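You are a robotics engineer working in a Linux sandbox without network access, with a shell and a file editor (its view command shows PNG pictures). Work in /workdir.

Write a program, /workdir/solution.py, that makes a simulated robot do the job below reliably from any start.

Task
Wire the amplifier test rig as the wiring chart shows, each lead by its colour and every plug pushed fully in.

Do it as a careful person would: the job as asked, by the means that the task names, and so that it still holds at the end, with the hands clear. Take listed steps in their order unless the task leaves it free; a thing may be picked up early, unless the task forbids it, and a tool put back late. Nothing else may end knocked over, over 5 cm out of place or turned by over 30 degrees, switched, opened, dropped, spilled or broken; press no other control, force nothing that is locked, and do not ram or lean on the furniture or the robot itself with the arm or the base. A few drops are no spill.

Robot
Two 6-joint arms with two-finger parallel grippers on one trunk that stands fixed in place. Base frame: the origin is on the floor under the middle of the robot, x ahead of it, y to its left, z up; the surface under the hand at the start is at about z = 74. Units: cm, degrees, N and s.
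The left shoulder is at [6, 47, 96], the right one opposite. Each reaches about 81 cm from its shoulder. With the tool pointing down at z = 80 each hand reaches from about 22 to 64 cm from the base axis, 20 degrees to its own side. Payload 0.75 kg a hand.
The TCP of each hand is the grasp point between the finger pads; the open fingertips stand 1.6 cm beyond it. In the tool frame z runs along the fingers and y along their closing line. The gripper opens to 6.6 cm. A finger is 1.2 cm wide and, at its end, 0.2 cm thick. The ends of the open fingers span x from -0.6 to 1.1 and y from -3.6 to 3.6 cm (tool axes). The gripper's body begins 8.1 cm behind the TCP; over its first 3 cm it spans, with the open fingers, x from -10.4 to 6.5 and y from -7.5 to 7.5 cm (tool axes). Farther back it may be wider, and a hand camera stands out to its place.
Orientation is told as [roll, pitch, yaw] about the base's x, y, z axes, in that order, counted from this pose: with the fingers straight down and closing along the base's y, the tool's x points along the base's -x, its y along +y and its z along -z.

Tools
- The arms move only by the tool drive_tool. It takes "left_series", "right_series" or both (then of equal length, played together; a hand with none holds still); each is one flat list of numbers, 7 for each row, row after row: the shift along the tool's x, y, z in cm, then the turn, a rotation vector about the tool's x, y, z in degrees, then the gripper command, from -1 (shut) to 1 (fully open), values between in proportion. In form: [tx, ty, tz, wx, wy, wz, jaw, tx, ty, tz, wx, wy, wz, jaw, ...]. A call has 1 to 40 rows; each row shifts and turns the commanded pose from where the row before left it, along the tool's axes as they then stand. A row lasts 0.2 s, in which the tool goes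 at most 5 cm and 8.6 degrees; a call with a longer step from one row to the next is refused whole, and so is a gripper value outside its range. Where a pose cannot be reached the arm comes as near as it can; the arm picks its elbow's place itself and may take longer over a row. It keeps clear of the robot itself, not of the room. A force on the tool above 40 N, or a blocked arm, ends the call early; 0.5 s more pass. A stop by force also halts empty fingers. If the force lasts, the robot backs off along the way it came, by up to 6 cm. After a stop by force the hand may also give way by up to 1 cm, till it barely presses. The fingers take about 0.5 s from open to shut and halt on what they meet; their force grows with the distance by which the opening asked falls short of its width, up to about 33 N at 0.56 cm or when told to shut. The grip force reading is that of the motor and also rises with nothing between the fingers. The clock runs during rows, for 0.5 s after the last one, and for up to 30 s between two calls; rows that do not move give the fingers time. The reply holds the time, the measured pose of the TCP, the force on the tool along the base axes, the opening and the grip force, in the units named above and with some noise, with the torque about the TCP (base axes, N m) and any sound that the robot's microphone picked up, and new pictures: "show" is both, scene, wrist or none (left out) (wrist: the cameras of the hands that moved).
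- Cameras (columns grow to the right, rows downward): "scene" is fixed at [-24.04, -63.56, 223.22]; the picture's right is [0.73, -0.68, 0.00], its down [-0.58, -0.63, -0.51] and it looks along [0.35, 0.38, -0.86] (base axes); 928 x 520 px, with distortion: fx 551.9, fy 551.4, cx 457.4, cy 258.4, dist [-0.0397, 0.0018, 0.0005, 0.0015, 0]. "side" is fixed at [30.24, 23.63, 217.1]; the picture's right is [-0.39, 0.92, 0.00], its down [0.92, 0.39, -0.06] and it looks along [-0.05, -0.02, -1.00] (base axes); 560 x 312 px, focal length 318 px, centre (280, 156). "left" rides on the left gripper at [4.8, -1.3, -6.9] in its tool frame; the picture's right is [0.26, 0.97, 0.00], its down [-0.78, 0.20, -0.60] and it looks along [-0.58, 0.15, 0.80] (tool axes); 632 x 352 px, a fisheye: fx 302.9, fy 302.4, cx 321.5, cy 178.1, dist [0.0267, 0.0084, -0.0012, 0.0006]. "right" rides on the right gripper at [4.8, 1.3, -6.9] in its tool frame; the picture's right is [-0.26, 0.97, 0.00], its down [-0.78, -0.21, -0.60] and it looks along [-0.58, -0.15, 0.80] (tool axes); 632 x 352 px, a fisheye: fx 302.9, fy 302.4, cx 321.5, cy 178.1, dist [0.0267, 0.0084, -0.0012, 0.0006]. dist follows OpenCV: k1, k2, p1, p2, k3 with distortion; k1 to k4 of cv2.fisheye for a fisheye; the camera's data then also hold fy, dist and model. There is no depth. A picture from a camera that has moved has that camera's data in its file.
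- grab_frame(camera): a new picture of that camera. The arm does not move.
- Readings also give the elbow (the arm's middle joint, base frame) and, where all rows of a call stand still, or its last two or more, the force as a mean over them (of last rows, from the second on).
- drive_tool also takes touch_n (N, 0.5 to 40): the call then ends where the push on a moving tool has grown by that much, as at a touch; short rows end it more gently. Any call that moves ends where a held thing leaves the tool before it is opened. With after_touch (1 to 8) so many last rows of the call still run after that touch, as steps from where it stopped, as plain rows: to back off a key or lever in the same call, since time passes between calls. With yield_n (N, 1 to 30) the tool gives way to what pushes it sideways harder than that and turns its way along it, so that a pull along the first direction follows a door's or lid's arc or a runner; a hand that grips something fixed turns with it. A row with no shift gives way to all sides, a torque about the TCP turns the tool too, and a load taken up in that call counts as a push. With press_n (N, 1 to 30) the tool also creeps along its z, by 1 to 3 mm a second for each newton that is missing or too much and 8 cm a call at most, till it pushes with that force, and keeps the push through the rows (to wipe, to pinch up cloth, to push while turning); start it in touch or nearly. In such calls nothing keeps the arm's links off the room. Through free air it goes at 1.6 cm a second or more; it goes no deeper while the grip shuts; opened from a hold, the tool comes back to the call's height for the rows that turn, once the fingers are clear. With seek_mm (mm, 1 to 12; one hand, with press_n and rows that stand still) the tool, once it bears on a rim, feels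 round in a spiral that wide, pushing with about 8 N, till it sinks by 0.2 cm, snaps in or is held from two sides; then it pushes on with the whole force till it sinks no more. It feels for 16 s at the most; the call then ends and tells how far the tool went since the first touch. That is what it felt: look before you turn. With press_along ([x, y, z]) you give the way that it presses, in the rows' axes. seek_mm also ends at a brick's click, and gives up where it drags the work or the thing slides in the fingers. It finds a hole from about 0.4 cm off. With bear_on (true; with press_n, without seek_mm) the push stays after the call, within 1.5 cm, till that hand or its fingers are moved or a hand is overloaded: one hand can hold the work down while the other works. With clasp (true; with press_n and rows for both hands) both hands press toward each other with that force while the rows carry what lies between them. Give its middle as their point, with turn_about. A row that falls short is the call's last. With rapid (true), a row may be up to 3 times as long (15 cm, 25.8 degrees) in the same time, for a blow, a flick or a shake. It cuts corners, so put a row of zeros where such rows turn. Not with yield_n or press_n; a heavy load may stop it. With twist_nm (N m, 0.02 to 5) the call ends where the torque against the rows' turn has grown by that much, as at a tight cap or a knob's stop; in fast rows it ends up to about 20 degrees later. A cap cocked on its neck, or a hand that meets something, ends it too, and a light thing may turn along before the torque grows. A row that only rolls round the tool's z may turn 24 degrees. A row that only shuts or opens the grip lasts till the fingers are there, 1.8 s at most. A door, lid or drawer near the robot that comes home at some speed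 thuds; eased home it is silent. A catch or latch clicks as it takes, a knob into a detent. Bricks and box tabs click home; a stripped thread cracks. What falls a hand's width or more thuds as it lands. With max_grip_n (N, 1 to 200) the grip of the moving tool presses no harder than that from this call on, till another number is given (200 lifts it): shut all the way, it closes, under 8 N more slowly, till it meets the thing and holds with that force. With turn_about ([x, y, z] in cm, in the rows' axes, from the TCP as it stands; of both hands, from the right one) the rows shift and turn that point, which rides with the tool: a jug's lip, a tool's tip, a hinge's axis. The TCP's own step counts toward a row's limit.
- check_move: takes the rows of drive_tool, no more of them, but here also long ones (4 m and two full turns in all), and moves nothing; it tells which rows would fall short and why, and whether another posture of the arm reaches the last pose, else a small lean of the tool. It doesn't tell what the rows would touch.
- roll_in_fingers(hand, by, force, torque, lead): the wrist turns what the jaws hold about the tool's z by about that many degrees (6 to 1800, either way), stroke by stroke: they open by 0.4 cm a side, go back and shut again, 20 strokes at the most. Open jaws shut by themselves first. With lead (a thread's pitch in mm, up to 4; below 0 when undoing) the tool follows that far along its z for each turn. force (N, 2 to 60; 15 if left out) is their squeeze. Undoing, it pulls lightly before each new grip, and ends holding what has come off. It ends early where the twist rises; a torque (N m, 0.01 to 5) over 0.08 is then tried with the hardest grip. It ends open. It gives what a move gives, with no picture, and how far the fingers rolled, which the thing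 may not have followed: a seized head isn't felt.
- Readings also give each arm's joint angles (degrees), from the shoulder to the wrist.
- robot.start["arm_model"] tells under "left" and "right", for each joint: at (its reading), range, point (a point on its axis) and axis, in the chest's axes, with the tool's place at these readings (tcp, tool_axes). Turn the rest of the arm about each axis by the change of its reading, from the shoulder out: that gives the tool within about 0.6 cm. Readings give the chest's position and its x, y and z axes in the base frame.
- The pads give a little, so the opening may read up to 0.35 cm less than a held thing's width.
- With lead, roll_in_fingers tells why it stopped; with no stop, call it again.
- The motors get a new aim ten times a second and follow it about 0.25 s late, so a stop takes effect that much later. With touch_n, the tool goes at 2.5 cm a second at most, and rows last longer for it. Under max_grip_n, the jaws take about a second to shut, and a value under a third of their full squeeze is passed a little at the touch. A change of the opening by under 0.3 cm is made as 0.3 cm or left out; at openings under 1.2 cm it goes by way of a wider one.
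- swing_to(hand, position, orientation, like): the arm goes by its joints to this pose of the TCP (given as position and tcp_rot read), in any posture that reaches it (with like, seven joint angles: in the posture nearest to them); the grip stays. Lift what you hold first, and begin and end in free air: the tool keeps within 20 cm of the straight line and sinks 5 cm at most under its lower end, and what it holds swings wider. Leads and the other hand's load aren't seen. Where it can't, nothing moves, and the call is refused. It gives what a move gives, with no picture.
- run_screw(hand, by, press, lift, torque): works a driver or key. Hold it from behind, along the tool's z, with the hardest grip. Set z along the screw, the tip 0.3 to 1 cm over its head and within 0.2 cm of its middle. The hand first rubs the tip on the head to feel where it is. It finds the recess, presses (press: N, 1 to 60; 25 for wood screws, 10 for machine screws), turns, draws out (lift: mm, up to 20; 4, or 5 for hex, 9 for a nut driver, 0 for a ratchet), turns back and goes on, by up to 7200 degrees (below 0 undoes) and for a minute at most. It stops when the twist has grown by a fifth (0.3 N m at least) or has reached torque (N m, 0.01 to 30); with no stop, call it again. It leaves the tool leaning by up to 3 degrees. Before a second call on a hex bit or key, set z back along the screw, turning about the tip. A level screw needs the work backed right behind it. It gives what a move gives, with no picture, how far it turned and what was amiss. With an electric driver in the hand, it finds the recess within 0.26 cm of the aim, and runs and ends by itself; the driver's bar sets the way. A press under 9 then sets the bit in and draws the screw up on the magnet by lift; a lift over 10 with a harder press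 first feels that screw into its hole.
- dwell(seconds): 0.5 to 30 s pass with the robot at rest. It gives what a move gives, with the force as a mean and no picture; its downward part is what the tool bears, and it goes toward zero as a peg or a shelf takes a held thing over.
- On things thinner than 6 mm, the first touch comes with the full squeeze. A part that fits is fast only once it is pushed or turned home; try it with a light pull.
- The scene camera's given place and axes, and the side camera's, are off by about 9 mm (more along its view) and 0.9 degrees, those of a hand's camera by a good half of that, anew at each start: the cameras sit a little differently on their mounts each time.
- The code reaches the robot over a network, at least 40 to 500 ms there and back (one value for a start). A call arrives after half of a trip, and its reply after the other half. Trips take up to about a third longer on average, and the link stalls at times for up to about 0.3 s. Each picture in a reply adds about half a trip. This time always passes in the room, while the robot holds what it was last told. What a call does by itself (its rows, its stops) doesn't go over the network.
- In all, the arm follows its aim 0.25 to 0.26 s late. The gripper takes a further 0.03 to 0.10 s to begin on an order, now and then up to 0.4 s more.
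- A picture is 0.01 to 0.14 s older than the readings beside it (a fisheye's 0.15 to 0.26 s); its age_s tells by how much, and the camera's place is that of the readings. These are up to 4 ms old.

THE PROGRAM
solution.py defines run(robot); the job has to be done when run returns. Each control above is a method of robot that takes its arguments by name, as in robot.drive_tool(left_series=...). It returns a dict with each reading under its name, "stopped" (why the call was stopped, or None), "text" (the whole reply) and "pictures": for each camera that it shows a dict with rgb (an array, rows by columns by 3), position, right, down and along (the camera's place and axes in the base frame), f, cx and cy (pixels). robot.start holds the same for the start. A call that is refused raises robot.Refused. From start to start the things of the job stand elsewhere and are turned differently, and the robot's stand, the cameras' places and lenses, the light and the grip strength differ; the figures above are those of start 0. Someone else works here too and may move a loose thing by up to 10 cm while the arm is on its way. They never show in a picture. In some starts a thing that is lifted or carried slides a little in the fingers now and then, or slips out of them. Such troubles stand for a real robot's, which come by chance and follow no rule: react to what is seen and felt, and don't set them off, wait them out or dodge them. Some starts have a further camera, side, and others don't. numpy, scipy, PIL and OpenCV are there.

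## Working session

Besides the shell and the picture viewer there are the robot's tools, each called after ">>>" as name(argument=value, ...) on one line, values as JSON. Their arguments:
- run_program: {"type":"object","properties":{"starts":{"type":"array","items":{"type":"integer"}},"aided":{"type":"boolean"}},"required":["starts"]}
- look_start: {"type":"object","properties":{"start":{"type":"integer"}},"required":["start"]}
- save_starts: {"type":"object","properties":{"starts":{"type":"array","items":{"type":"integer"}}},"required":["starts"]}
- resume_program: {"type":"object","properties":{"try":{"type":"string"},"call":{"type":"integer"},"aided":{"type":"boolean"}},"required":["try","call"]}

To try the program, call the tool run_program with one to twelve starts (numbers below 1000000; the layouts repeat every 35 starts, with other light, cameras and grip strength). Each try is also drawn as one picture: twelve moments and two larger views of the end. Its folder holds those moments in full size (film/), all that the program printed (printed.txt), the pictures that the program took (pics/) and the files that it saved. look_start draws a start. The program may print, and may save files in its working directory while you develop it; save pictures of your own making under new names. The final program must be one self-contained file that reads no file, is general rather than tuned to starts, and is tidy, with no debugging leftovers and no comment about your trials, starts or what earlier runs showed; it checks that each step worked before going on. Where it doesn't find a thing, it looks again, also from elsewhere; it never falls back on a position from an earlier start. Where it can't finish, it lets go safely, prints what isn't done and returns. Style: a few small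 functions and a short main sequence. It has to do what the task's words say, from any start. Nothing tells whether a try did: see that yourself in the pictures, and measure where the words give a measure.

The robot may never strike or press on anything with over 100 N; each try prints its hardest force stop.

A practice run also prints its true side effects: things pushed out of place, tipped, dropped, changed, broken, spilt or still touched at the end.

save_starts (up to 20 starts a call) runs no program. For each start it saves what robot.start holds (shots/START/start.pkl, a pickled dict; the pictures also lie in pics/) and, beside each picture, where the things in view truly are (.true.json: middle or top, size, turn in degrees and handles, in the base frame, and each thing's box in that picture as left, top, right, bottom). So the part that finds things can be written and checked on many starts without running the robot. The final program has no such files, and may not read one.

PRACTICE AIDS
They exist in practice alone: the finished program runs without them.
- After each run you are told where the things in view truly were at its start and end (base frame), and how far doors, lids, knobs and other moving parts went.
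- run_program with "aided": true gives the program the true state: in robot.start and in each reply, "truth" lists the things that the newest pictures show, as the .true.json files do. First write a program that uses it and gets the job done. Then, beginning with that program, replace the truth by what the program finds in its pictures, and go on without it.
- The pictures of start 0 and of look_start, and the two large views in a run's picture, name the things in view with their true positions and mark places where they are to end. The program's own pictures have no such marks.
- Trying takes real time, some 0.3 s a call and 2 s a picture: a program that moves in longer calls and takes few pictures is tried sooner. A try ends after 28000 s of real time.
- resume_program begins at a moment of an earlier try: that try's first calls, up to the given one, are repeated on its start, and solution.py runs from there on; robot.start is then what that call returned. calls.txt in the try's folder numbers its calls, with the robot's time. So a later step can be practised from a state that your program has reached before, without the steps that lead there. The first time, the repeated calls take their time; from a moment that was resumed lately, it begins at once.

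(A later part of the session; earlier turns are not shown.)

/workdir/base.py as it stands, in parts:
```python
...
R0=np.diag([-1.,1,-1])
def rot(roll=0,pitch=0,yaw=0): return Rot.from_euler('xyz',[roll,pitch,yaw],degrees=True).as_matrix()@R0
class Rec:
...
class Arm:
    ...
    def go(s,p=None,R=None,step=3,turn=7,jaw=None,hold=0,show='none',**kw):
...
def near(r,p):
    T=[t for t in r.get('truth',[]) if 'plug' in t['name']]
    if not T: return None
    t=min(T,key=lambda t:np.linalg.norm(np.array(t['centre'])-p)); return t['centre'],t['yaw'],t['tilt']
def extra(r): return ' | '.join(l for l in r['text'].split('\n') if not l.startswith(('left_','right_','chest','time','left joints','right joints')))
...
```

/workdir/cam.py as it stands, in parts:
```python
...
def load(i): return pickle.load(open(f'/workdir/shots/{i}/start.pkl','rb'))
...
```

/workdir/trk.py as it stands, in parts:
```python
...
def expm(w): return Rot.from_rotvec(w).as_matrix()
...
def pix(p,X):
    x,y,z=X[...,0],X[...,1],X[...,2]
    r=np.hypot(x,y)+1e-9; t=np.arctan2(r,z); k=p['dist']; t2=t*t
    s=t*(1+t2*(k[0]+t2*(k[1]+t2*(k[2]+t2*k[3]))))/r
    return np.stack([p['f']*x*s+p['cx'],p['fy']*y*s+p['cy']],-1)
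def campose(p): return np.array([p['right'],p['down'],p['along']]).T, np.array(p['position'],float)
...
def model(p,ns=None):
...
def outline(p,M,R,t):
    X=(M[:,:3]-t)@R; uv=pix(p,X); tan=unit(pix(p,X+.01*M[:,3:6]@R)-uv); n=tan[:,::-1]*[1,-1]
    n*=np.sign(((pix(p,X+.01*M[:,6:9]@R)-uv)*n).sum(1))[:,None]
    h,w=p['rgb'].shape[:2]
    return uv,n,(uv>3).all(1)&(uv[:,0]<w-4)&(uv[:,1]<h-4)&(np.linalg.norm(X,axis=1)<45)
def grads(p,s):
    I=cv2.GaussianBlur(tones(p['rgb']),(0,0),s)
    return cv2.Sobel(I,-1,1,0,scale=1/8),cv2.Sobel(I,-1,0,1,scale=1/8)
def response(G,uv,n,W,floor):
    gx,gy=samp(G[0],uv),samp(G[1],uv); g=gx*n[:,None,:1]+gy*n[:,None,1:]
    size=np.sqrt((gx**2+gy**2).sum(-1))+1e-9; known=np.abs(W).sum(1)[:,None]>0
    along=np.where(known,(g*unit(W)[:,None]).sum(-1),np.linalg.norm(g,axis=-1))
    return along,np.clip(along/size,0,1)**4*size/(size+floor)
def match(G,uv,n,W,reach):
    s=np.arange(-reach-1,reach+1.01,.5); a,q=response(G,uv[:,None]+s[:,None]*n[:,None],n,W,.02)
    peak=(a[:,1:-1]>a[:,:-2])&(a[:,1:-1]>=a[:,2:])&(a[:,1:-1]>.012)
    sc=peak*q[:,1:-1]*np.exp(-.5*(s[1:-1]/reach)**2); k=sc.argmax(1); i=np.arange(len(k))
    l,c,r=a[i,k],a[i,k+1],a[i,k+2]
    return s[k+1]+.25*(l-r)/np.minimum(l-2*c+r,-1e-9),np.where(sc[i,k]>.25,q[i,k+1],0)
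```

View /workdir/v/a.png

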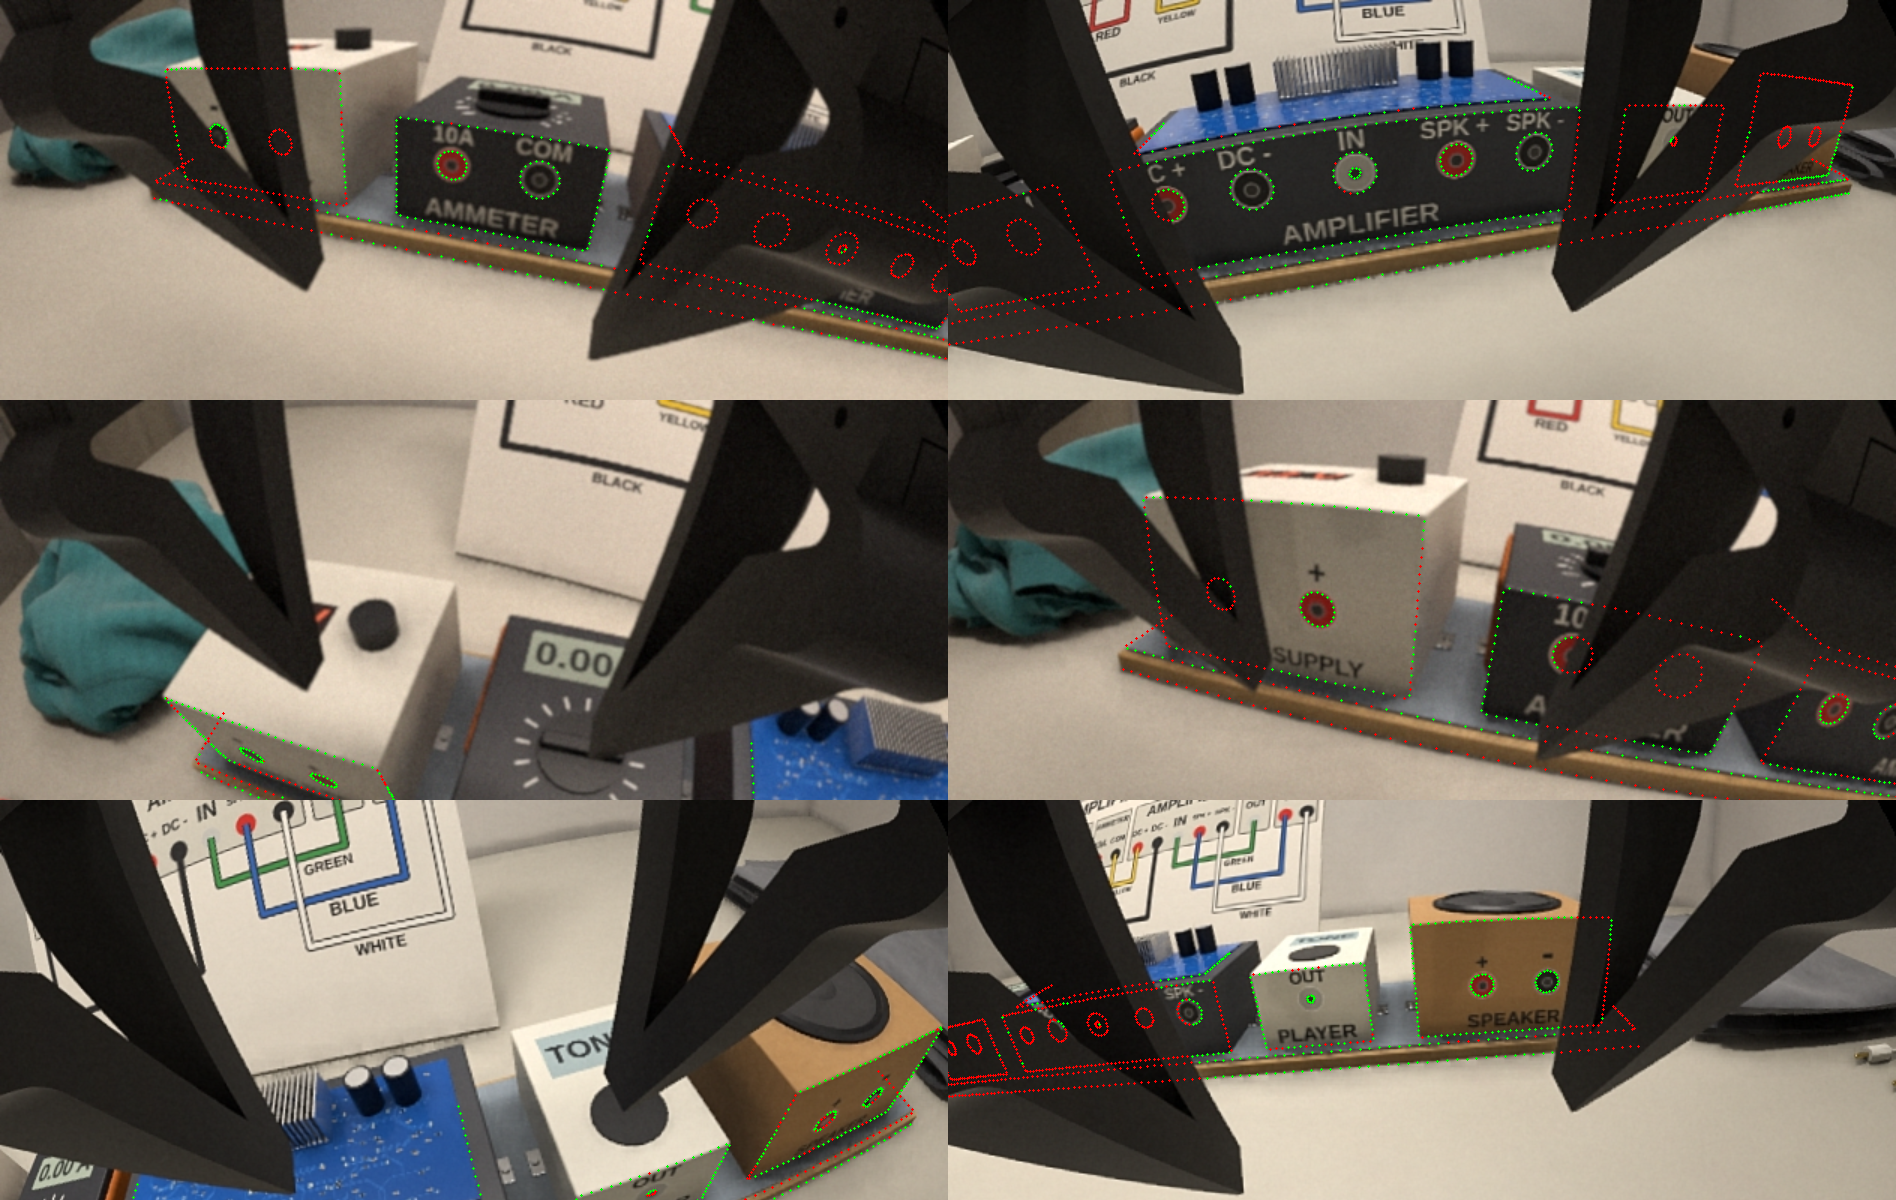

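```bash
cd /workdir; cat >> trk.py <<'E'
def refine(p,G,M,R,t,R0,t0,pivot,sig,reaches=(6,4,3,2,2,2)):
    prior=np.repeat([1/sig[0]**2,1/np.radians(sig[1])**2],3); c=R0.T@(pivot-t0)
    for reach in reaches:
        uv,n,ok=outline(p,M,R,t); A=M[ok]; uv,n=uv[ok],n[ok]
        if len(A)<8: return R,t,0,None
        d,q=match(G,uv,n,A[:,9:12],reach); X=A[:,:3]-t
        D=np.stack([((pix(p,(X+1e-3*e)@R)-uv)*n).sum(1)/1e-3 for e in np.eye(3)],1)
        o=t+R@c; J=np.c_[-D,np.cross(D,A[:,:3]-o)]; off=np.r_[o-pivot,Rot.from_matrix(R@R0.T).as_rotvec()]; e=np.zeros(6)
        for k in (1.,.6,.35,.35):
            w=.25*q/(1+((d-J@e)/(reach*k))**2)**2; H=J.T@(J*w[:,None])+np.diag(prior)
            e=np.linalg.solve(H,J.T@(w*d)-prior*off)
        R=expm(e[3:])@R; t=o+e[:3]-R@c
    off=off+e
    return R,t,4*w.sum()-.5*off@(prior*off),np.linalg.inv(H)
def locate(p,M,R0,t0,pivot,sig,span):
    uv,n,ok=outline(p,M,R0,t0); A=M[ok]; n=n[ok]; X=(A[:,:3]-t0)@R0
    dist=np.percentile(np.linalg.norm(X,axis=1),20); step=dist/100
    ax=lambda s: np.arange(-int(span/s),int(span/s)+1)*s
    grid=np.stack(np.meshgrid(ax(step),ax(step),ax(3*step),indexing='ij'),-1).reshape(-1,3); grid=grid[np.linalg.norm(grid,axis=1)<=span]
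    G=grads(p,2.); sc=np.concatenate([response(G,pix(p,X[::2,None]-g),n[::2],A[::2,9:12],.015)[1].sum(0) for g in np.array_split(grid,1+len(grid)//500)])
    G=grads(p,1.); out=[]
    for _ in range(5):
        k=sc.argmax(); out.append(refine(p,G,M,R0,t0+R0@grid[k],R0,t0,pivot,sig)); sc[np.linalg.norm(grid-grid[k],axis=1)<3.1*step]=-1
    return max(out,key=lambda o:o[2])
def draw(p,M,R,t,s=1):
    uv,n,ok=outline(p,M,R,t); d,q=match(grads(p,1.),uv,n,M[:,9:12],2)
    a=cv2.resize(p['rgb'][...,::-1],None,fx=s,fy=s)
    for u,w in zip(uv[ok],q[ok]): x,y=((u+.5)*s-.5).round().astype(int); a[y:y+1+(s>1),x:x+1+(s>1)]=(0,255,0) if w>.2 else (0,0,255)
    return a[::-1,::-1].copy()
E
cat > t6.py <<'E'
from cam import *; from mont import *; from trk import *; from lg import *; from base import rot,near
import time
np.set_printoptions(precision=2,suppress=True,linewidth=200)
V,par=pickle.load(open('cal.pkl','rb')); M,_=model(par)
for run in (4,5,7,8,9):
    Ro,to=expm([0,0,-0.0267]),np.array([50.8,7.4,74.1])
    for k,(n,kw,r) in enumerate(log(run)):
        if 'left' not in r.get('pictures',{}) or (run==4 and k<14): continue
        p=r['pictures']['left']; Rc,tc=campose(p); tcp=np.array(r['left_position']); T=rot(*r['left_tcp_rot'])
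        t1=time.time(); R,t,sc,cov=locate(p,M,Ro.T@Rc,Ro.T@(tc-to),Ro.T@(tcp-to),(1,5),1.2)
        Ro=Rc@R.T; to=tc-Ro@t
        g=Ro.T@(tcp-to); tr=near(r,tcp)
        print(run,k,'sc',round(sc),'tcp in rig',g,'sd',np.sqrt(np.diag(cov))[:3],'rot',np.degrees(Rot.from_matrix(Ro).as_rotvec()),'read',tcp,'truth',tr,r['left_ft_force'],round(time.time()-t1,1))
E
python3 t6.py
```

```text
4 14 sc 146 tcp in rig [-14.29  31.68   8.36] sd [0.16 0.14 0.22] rot [-0.45 -1.11 -0.26] read [37.64 39.28 82.28] truth ([38.5, 39.1, 80.9], -90.0, 90) [-9.3, 4.4, 3.4] 0.1
4 15 sc 94 tcp in rig [-10.34  31.51   5.78] sd [0.1  0.11 0.16] rot [-0.56 -0.86 -0.35] read [41.61 39.22 79.73] truth ([42.4, 39.0, 78.3], -91.0, 89) [-9.5, 2.5, 6.3] 0.1
4 16 sc 82 tcp in rig [-8.35 31.49  5.55] sd [0.12 0.08 0.16] rot [-0.61 -1.   -0.27] read [43.61 39.16 79.54] truth ([44.4, 38.9, 78.2], -91.0, 89) [-10.7, 2.9, 4.2] 0.1
4 17 sc 94 tcp in rig [-6.81 31.45  5.53] sd [0.08 0.06 0.12] rot [-0.56 -0.87  0.05] read [45.07 39.12 79.55] truth ([45.8, 38.9, 78.1], -91.0, 89) [-11.5, 2.4, 3.5] 0.1
4 18 sc 96 tcp in rig [-8.   30.09  5.08] sd [0.09 0.08 0.13] rot [-0.65 -0.61 -0.4 ] read [43.93 37.83 79.1 ] truth ([44.7, 37.6, 77.7], -90.0, 89) [6.2, -0.8, -5.5] 0.1
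4 19 sc 94 tcp in rig [-8.18 33.04  4.62] sd [0.08 0.08 0.16] rot [-0.56 -0.45  0.36] read [43.66 40.63 78.7 ] truth ([44.4, 40.4, 77.3], -91.0, 88) [11.3, -3.6, -7.5] 0.1
4 20 sc 82 tcp in rig [-8.17 31.74  4.59] sd [0.1  0.08 0.17] rot [-0.5  -0.96 -0.07] read [43.77 39.41 78.59] truth ([44.6, 39.2, 77.2], -90.0, 90) [-7.2, 2.0, 5.6] 0.1
5 0 sc 85 tcp in rig [-8.08 31.76  4.54] sd [0.1  0.08 0.17] rot [-0.52 -0.72  0.09] read [43.78 39.43 78.56] truth ([44.6, 39.2, 77.2], -90.0, 90) [-5.7, 2.2, 6.3] 0.1
5 1 sc 103 tcp in rig [-5.34 31.28  5.79] sd [0.07 0.05 0.08] rot [-0.55 -1.04 -0.07] read [46.52 39.   79.82] truth ([47.3, 38.7, 78.4], -91.0, 90) [-12.0, 3.1, 4.2] 0.1
5 2 sc 101 tcp in rig [-5.2  31.5   5.91] sd [0.07 0.05 0.07] rot [-0.51 -1.38 -0.07] read [46.67 39.25 79.91] truth ([47.5, 39.0, 78.5], -91.0, 89) [-10.8, 2.0, 1.6] 0.1
5 3 sc 100 tcp in rig [-5.18 31.53  5.93] sd [0.08 0.05 0.07] rot [-0.54 -1.35 -0.15] read [46.7  39.29 79.92] truth ([47.5, 39.0, 78.5], -90.0, 89) [-7.7, 2.0, 1.0] 0.1
5 4 sc 99 tcp in rig [-5.15 31.58  5.88] sd [0.07 0.05 0.07] rot [-0.55 -1.43 -0.16] read [46.71 39.32 79.89] truth ([47.5, 39.1, 78.5], -90.0, 89) [-7.3, 1.8, -0.1] 0.1
5 5 sc 9 tcp in rig [ 1.6  31.75  4.73] sd [0.06 0.06 0.06] rot [-0.5  -2.13 -0.62] read [54.29 39.03 79.8 ] truth ([55.0, 38.8, 78.4], -91.0, 89) [-18.5, 2.7, 4.0] 0.1Traceback (most recent call last):
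  File "/workdir/t6.py", line 10, in <module>
    t1=time.time(); R,t,sc,cov=locate(p,M,Ro.T@Rc,Ro.T@(tc-to),Ro.T@(tcp-to),(1,5),1.2)
                               ~~~~~~^^^^^^^^^^^^^^^^^^^^^^^^^^^^^^^^^^^^^^^^^^^^^^^^^^
  File "/workdir/trk.py", line 84, in locate
    dist=np.percentile(np.linalg.norm(X,axis=1),20); step=dist/100
    return _quantile_unchecked(
        a, q, axis, out, overwrite_input, method, keepdims, weights)
    return _ureduce(a,
                    func=_quantile_ureduce_func,
    ...<5 lines>...
                    overwrite_input=overwrite_input,
                    method=method)
    r = func(a, **kwargs)
    result = _quantile(arr,
                       quantiles=q,
    ...<2 lines>...
                       out=out,
                       weights=wgt)
    slices_having_nans = np.isnan(arr[-1, ...])
                                  ~~~^^^^^^^^^
IndexError: index -1 is out of bounds for axis 0 with size 0
```

```bash
cd /workdir; cat > t6.py <<'E'
import sys
from cam import *; from mont import *; from trk import *; from lg import *; from base import rot,near
np.set_printoptions(precision=2,suppress=True,linewidth=200)
V,par=pickle.load(open('cal.pkl','rb')); M,_=model(par)
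for run in eval(sys.argv[1]):
    Ro,to=expm(np.radians([-.5,-1.3,-.1])),np.array([51.8,7.6,74.1]); last=None
    for k,(n,kw,r) in enumerate(log(run)):
        if 'left' not in r.get('pictures',{}): continue
        p=r['pictures']['left']; Rc,tc=campose(p); tcp=np.array(r['left_position']); T=rot(*r['left_tcp_rot'])
        c=[(Ro.T@Rc,Ro.T@(tc-to))]+([last] if last else [])
        c=[(a,b) for a,b in c if b[0]<-3]
        R,t,sc,cov=max([locate(p,M,a,b,b+a@Rc.T@(tcp-tc),(1,5),2.5) for a,b in c],key=lambda o:o[2]); last=(R,t)
        Ro=Rc@R.T; to=tc-Ro@t
        g=Ro.T@(tcp-to); tr=near(r,tcp)
        print(run,k,'sc',round(sc),'tcp in rig',g,'rot',np.degrees(Rot.from_matrix(Ro).as_rotvec()),'rig',to,'truth',tr,r['left_ft_force'])
E
python3 t6.py "(5,7,8,9)"
```

```text
5 0 sc 84 tcp in rig [-8.07 31.74  4.61] rot [-0.53 -1.22  0.01] rig [51.95  7.65 74.42] truth ([44.6, 39.2, 77.2], -90.0, 90) [-5.7, 2.2, 6.3]
5 1 sc 103 tcp in rig [-5.34 31.28  5.8 ] rot [-0.55 -1.07 -0.08] rig [51.92  7.66 74.43] truth ([47.3, 38.7, 78.4], -91.0, 90) [-12.0, 3.1, 4.2]
5 2 sc 101 tcp in rig [-5.2  31.5   5.91] rot [-0.51 -1.36 -0.08] rig [51.97  7.69 74.41] truth ([47.5, 39.0, 78.5], -91.0, 89) [-10.8, 2.0, 1.6]
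5 3 sc 100 tcp in rig [-5.18 31.54  5.93] rot [-0.53 -1.34 -0.14] rig [51.94  7.68 74.41] truth ([47.5, 39.0, 78.5], -90.0, 89) [-7.7, 2.0, 1.0]
5 4 sc 99 tcp in rig [-5.17 31.59  5.88] rot [-0.55 -1.41 -0.17] rig [51.92  7.66 74.45] truth ([47.5, 39.1, 78.5], -90.0, 89) [-7.3, 1.8, -0.1]
5 5 sc 90 tcp in rig [-3.02 31.34  5.75] rot [-0.64 -0.95 -4.78] rig [54.78  7.48 74.43] truth ([55.0, 38.8, 78.4], -91.0, 89) [-18.5, 2.7, 4.0]
5 6 sc 75 tcp in rig [-2.83 31.21  5.77] rot [ -0.79  -1.66 -11.29] rig [58.98  7.   74.42] truth ([62.8, 37.9, 78.4], -98.0, 89) [-24.7, 0.6, 3.4]
5 7 sc 76 tcp in rig [-2.67 32.22  5.91] rot [ -0.92  -1.53 -11.64] rig [58.78  6.99 74.52] truth ([62.8, 38.0, 78.3], -100.0, 90) [-13.2, 1.9, 2.8]
5 8 sc 110 tcp in rig [-3.39 32.27  8.49] rot [ -0.97  -1.59 -11.63] rig [58.78  6.92 74.52] truth ([62.8, 38.0, 78.3], -100.0, 90) [18.5, -4.0, -5.6]
5 9 sc 156 tcp in rig [-5.06 23.96  6.88] rot [ -0.86  -1.41 -11.64] rig [58.88  7.   74.37] truth ([62.8, 38.0, 78.3], -100.0, 90) [14.1, -3.9, -4.4]
7 0 sc 99 tcp in rig [-5.18 31.59  5.87] rot [-0.56 -1.32 -0.18] rig [51.91  7.67 74.43] truth ([47.5, 39.1, 78.5], -90.0, 89) [-7.3, 2.2, 1.1]
7 6 sc 102 tcp in rig [-4.43 31.47  6.19] rot [-0.48 -1.06 -0.16] rig [51.95  7.71 74.39] truth ([48.3, 39.0, 78.8], -90.0, 90) [-12.2, 2.7, 2.7]
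7 8 sc 96 tcp in rig [-4.02 31.44  6.1 ] rot [-0.54 -0.92 -0.3 ] rig [51.97  7.7  74.38] truth ([48.8, 39.0, 78.7], -90.0, 89) [-17.1, 2.6, 4.6]
7 10 sc 88 tcp in rig [-3.47 31.47  5.73] rot [-0.52 -0.81 -0.3 ] rig [51.96  7.69 74.41] truth ([49.3, 39.0, 78.4], -90.0, 89) [-19.1, 3.4, 2.9]
7 12 sc 82 tcp in rig [-2.94 31.46  5.81] rot [-0.65 -0.88 -0.53] rig [52.11  7.68 74.41] truth ([50.1, 39.0, 78.4], -90.0, 89) [-18.4, 2.5, 3.6]
7 14 sc 86 tcp in rig [-2.9  31.42  5.73] rot [-0.63 -0.96 -1.27] rig [52.57  7.67 74.41] truth ([51.0, 39.0, 78.4], -90.0, 90) [-18.5, 2.7, 2.7]
7 16 sc 87 tcp in rig [-2.88 31.38  5.7 ] rot [-0.6  -1.13 -1.8 ] rig [52.9   7.68 74.42] truth ([51.6, 39.0, 78.3], -90.0, 90) [-19.6, 2.9, 2.4]
7 18 sc 87 tcp in rig [-2.85 31.37  5.67] rot [-0.61 -1.01 -2.49] rig [53.37  7.64 74.4 ] truth ([52.5, 38.9, 78.3], -90.0, 91) [-19.8, 2.1, 2.7]
8 0 sc 99 tcp in rig [-5.18 31.59  5.87] rot [-0.56 -1.32 -0.18] rig [51.91  7.67 74.43] truth ([47.5, 39.1, 78.5], -90.0, 89) [-7.3, 2.2, 1.1]
8 7 sc 99 tcp in rig [-4.28 31.49  6.21] rot [-0.55 -1.02 -0.22] rig [51.94  7.69 74.41] truth ([48.4, 39.0, 78.8], -90.0, 90) [-12.0, 2.6, 2.4]
8 9 sc 96 tcp in rig [-4.03 31.48  6.04] rot [-0.59 -0.86 -0.65] rig [52.14  7.66 74.39] truth ([49.1, 39.0, 78.7], -90.0, 90) [-18.4, 2.0, 4.4]
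8 11 sc 85 tcp in rig [-3.26 31.44  5.74] rot [-0.64 -1.02 -0.67] rig [52.16  7.69 74.45] truth ([49.9, 39.0, 78.4], -90.0, 90) [-18.4, 2.1, 1.3]
8 13 sc 86 tcp in rig [-2.88 31.45  5.7 ] rot [-0.63 -1.02 -1.21] rig [52.51  7.65 74.43] truth ([50.9, 39.0, 78.3], -90.0, 90) [-19.4, 3.2, 2.1]
8 15 sc 87 tcp in rig [-2.86 31.39  5.71] rot [-0.64 -1.06 -2.06] rig [53.04  7.65 74.4 ] truth ([51.9, 39.0, 78.3], -90.0, 90) [-19.0, 2.5, 2.0]
8 17 sc 90 tcp in rig [-2.84 31.39  5.67] rot [-0.64 -1.12 -2.79] rig [53.53  7.63 74.42] truth ([52.8, 38.9, 78.3], -91.0, 91) [-19.1, 3.1, 1.8]
9 10 sc 101 tcp in rig [-4.29 31.42  6.18] rot [-0.58 -1.1  -0.27] rig [51.93  7.69 74.38] truth ([48.4, 38.9, 78.8], -90.0, 90) [-12.6, 2.1, 3.8]
9 12 sc 94 tcp in rig [-3.96 31.34  6.03] rot [-0.58 -1.12 -0.3 ] rig [51.96  7.71 74.33] truth ([48.7, 38.9, 78.7], -90.0, 92) [-25.4, 3.4, 10.0]
9 14 sc 97 tcp in rig [-3.96 31.33  5.77] rot [-0.56 -1.01 -1.15] rig [52.56  7.65 74.39] truth ([49.8, 38.9, 78.5], -90.0, 94) [-20.0, 1.9, 4.7]
9 16 sc 93 tcp in rig [-3.92 31.26  5.72] rot [-0.53 -1.22 -1.79] rig [53.1   7.66 74.4 ] truth ([50.7, 38.8, 78.4], -90.0, 94) [-20.5, 2.3, 2.7]
9 18 sc 91 tcp in rig [-3.18 31.37  5.49] rot [-0.68 -0.99 -2.02] rig [53.03  7.65 74.43] truth ([51.6, 38.9, 78.2], -90.0, 94) [-22.3, 3.3, 3.1]
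9 20 sc 86 tcp in rig [-3.01 31.37  5.52] rot [-0.62 -1.11 -2.77] rig [53.53  7.61 74.39] truth ([52.6, 38.9, 78.2], -91.0, 93) [-22.2, 1.1, 2.0]
```

```bash
cd /workdir; cat base.py > solution.py; cat >> solution.py <<'E'
def run(robot):
    robot=Rec(robot)
    L=Arm(robot,'left'); L.cp=np.array([38,39,82.]); L.cR=rot(0,-25,0); L.jaw=-1
    L.go([38,11,81],hold=1)
    L.go([41,10.3,79.8],hold=2,show='wrist')
    for x in (44,46,47.5,48.3):
        c=np.array(near(L.last,L.p)[0]); L.go(L.cp+np.array([x,10.4,78.35])-c,step=0.7,hold=2,show='wrist'); print('   ',near(L.last,L.p))
    for i in range(14):
        L.go(L.cp+[0.35,0,0],hold=3,show='wrist'); r=L.last; print('   ',near(r,L.p),r['left_mean force'],extra(r))
        if L.F[0]<-37 or r['stopped']: break
E
```

```text
(no output)
```

>>> resume_program(try="004_start0", call=14, aided=true)

```text
start 0: the program crashed; ended at 55 s after 15 calls; force stops 1, the hardest at 40 N; side effects: rig black lead a is still touched; picture: runs/010_start0/film.png
truly, at the start (base frame, cm): patch lead middle [36.1, 70.9, 74.2]; banana plug middle [36.5, 59.5, 74.6], turned -168.0 degrees; banana plug middle [40.2, 60.3, 74.6], turned -168.0 degrees; patch lead middle [23.2, 85.1, 74.2]; banana plug middle [26.0, 74.1, 74.6], turned -156.0 degrees; banana plug middle [29.4, 75.7, 74.6], turned -156.0 degrees; patch lead middle [32.1, 69.8, 74.4]; banana plug middle [29.0, 58.7, 74.6], turned 178.0 degrees; banana plug middle [32.8, 58.6, 74.6], turned 178.0 degrees; patch lead middle [34.0, -70.1, 74.2]; jack plug middle [35.7, -60.9, 74.6], turned 8.0 degrees; jack plug middle [39.5, -60.4, 74.6], turned 8.0 degrees; patch lead middle [25.6, -58.8, 74.2]; banana plug middle [24.3, -47.5, 74.6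], turned -3.0 degrees; banana plug middle [28.1, -47.7, 74.6], turned -3.0 degrees; patch lead middle [43.2, -60.8, 74.2]
truly, at the end (base frame, cm): patch lead middle [36.1, 70.9, 74.2]; patch lead middle [23.2, 85.1, 74.2]; banana plug middle [25.9, 74.1, 74.6], turned -158.0 degrees; banana plug middle [29.4, 75.6, 74.6], turned -157.0 degrees; patch lead middle [35.6, 12.5, 75.2]; banana plug middle [50.1, 10.2, 78.3], turned -89.0 degrees; banana plug middle [35.1, 26.8, 74.6], turned -11.0 degrees; patch lead middle [34.0, -70.1, 74.2]; jack plug middle [35.7, -60.9, 74.6], turned 8.0 degrees; jack plug middle [39.5, -60.4, 74.6], turned 8.0 degrees; patch lead middle [25.6, -58.8, 74.2]; banana plug middle [24.3, -47.5, 74.6], turned -3.0 degrees; banana plug middle [28.1, -47.7, 74.6], turned -3.0 degrees; patch lead middle [43.2, -60.8, 74.2]; banana plug middle [41.2, -49.6, 74.6], turned 0.0 degrees; banana plug middle [45.0, -49.6, 74.6], turned 0.0 degrees
 ([46.0, 10.4, 78.3], -90.0, 90)
left t 39.1 cmd [46.9  10.1  79.45] err [-0.28  0.43  0.14] rerr [ 0.5 -0.  -0.1] F [-10.9  12.    2.3] w 1.02 None
    ([47.5, 10.3, 78.3], -90.0, 90)
left t 40.7 cmd [47.7 10.2 79.5] err [-0.32  0.46  0.06] rerr [ 0.5 -0.  -0. ] F [-12.1  13.3   2.6] w 1.02 None
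    ([48.2, 10.5, 78.3], -90.0, 90)
left t 42.3 cmd [48.05 10.2  79.5 ] err [-0.29  0.48  0.08] rerr [ 0.5 -0.  -0.1] F [-11.9  13.1   2.3] w 1.02 None
    ([48.6, 10.5, 78.3], -90.0, 90) [-12.28, 13.18, 2.77] 
left t 43.9 cmd [48.4 10.2 79.5] err [-0.34  0.29  0.08] rerr [ 0.5  0.1 -0.3] F [-12.4  12.    2. ] w 1.02 None
    ([48.9, 10.3, 78.3], -90.0, 90) [-13.4, 12.81, 2.75] 
left t 45.6 cmd [48.75 10.2  79.5 ] err [-0.51  0.27  0.07] rerr [ 0.5  0.2 -0.1] F [-16.2  13.3   3.7] w 1.02 None
    ([49.1, 10.3, 78.3], -90.0, 90) [-15.72, 13.92, 3.66] 
left t 47.2 cmd [49.1 10.2 79.5] err [-0.56  0.24  0.08] rerr [0.5 0.3 0.1] F [-17.2  14.3   4.9] w 1.02 None
    ([49.4, 10.3, 78.3], -90.0, 90) [-17.34, 14.58, 5.01] 
left t 48.8 cmd [49.45 10.2  79.5 ] err [-0.68  0.22  0.1 ] rerr [0.5 0.5 0.1] F [-18.8  14.9   4.8] w 1.02 None
    ([49.6, 10.3, 78.3], -90.0, 90) [-18.42, 15.35, 4.67] 
left t 50.4 cmd [49.8 10.2 79.5] err [-0.9   0.21  0.08] rerr [0.6 0.7 0.1] F [-22.2  17.9   6.3] w 1.02 None
    ([49.7, 10.3, 78.3], -89.0, 90) [-22.85, 17.89, 6.35] 
left t 52.1 cmd [50.15 10.2  79.5 ] err [-0.85  0.18  0.06] rerr [0.7 0.7 0. ] F [-22.2  16.    5.4] w 1.02 None
    ([50.1, 10.2, 78.3], -89.0, 90) [-22.9, 17.59, 6.68] 
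left t 53.7 cmd [50.5 10.2 79.5] err [-1.17  0.17  0.05] rerr [0.8 1.  0.1] F [-27.9  20.9  10.2] w 1.02 None
    ([50.1, 10.2, 78.3], -89.0, 90) [-28.3, 20.7, 9.26] 
left t 54.9 cmd [50.85 10.2  79.5 ] err [-1.53  0.15  0.03] rerr [1.1 1.4 0.2] F [-2.1  0.5  4.9] w 1.02 stopped in row 2 (left hand): the force on the tool passed its limit at 40 N (the readings are from after the stop); the commanded pose is now the measured one
Traceback (most recent call last):
  File "solution.py", line 47, in run
    L.go(L.cp+[0.35,0,0],hold=3,show='wrist'); r=L.last; print('   ',near(r,L.p),r['left_mean force'],extra(r))
                                                                                 ~^^^^^^^^^^^^^^^^^^^
KeyError: 'left_mean force'
```

```bash
cd /workdir; python3 t6.py "(10,)"
```

```text
10 0 sc 141 tcp in rig [-14.25  31.69   8.45] rot [-0.47 -1.43 -0.25] rig [51.96  7.49 74.42] truth ([38.5, 39.1, 80.9], -90.0, 90) [-8.9, 5.1, 3.9]
10 2 sc 210 tcp in rig [-11.13   2.72   6.33] rot [-0.57 -0.87 -0.89] rig [51.88  7.85 73.88] truth ([41.6, 10.6, 78.8], -90.0, 90) [-10.8, 11.9, 3.1]
10 3 sc 216 tcp in rig [-8.71  2.49  5.74] rot [-0.63 -0.57 -0.92] rig [51.85  7.87 73.92] truth ([44.0, 10.4, 78.3], -90.0, 90) [-10.2, 11.9, 3.5]
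10 4 sc 231 tcp in rig [-6.75  2.5   5.7 ] rot [-0.64 -0.25 -0.89] rig [51.87  7.88 73.93] truth ([46.0, 10.4, 78.3], -90.0, 90) [-10.9, 12.2, 2.9]
10 5 sc 246 tcp in rig [-5.3   2.5   5.67] rot [-0.67  0.09 -0.92] rig [51.87  7.88 73.94] truth ([47.5, 10.3, 78.3], -90.0, 90) [-10.9, 12.0, 2.3]
10 6 sc 247 tcp in rig [-4.51  2.62  5.65] rot [-0.69  0.11 -0.92] rig [51.83  7.9  73.94] truth ([48.2, 10.5, 78.3], -90.0, 90) [-12.1, 13.3, 2.6]
10 7 sc 245 tcp in rig [-4.14  2.63  5.66] rot [-0.68 -0.01 -0.95] rig [51.85  7.91 73.95] truth ([48.6, 10.5, 78.3], -90.0, 90) [-11.9, 13.1, 2.3]
10 8 sc 235 tcp in rig [-3.84  2.44  5.67] rot [-0.72 -0.   -0.98] rig [51.85  7.92 73.94] truth ([48.9, 10.3, 78.3], -90.0, 90) [-12.4, 12.0, 2.0]
10 9 sc 237 tcp in rig [-3.65  2.42  5.68] rot [-0.7   0.05 -1.  ] rig [51.85  7.92 73.92] truth ([49.1, 10.3, 78.3], -90.0, 90) [-16.2, 13.3, 3.7]
10 10 sc 234 tcp in rig [-3.38  2.39  5.7 ] rot [-0.75 -0.08 -1.01] rig [51.89  7.92 73.92] truth ([49.4, 10.3, 78.3], -90.0, 90) [-17.2, 14.3, 4.9]
10 11 sc 232 tcp in rig [-3.14  2.38  5.71] rot [-0.74  0.02 -0.99] rig [51.86  7.91 73.92] truth ([49.6, 10.3, 78.3], -90.0, 90) [-18.8, 14.9, 4.8]
10 12 sc 222 tcp in rig [-3.03  2.39  5.69] rot [-0.75  0.2  -0.99] rig [51.87  7.9  73.91] truth ([49.7, 10.3, 78.3], -89.0, 90) [-22.2, 17.9, 6.3]
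10 13 sc 227 tcp in rig [-2.93  2.35  5.68] rot [-0.76 -0.02 -1.45] rig [52.17  7.88 73.91] truth ([50.1, 10.2, 78.3], -89.0, 90) [-22.2, 16.0, 5.4]
10 14 sc 232 tcp in rig [-2.92  2.33  5.7 ] rot [-0.78 -0.02 -1.47] rig [52.19  7.89 73.88] truth ([50.1, 10.2, 78.3], -89.0, 90) [-27.9, 20.9, 10.2]
10 15 sc 239 tcp in rig [-2.9   2.29  5.65] rot [-0.77  0.02 -1.45] rig [52.16  7.91 73.91] truth ([50.1, 10.2, 78.3], -89.0, 91) [-2.1, 0.5, 4.9]
```

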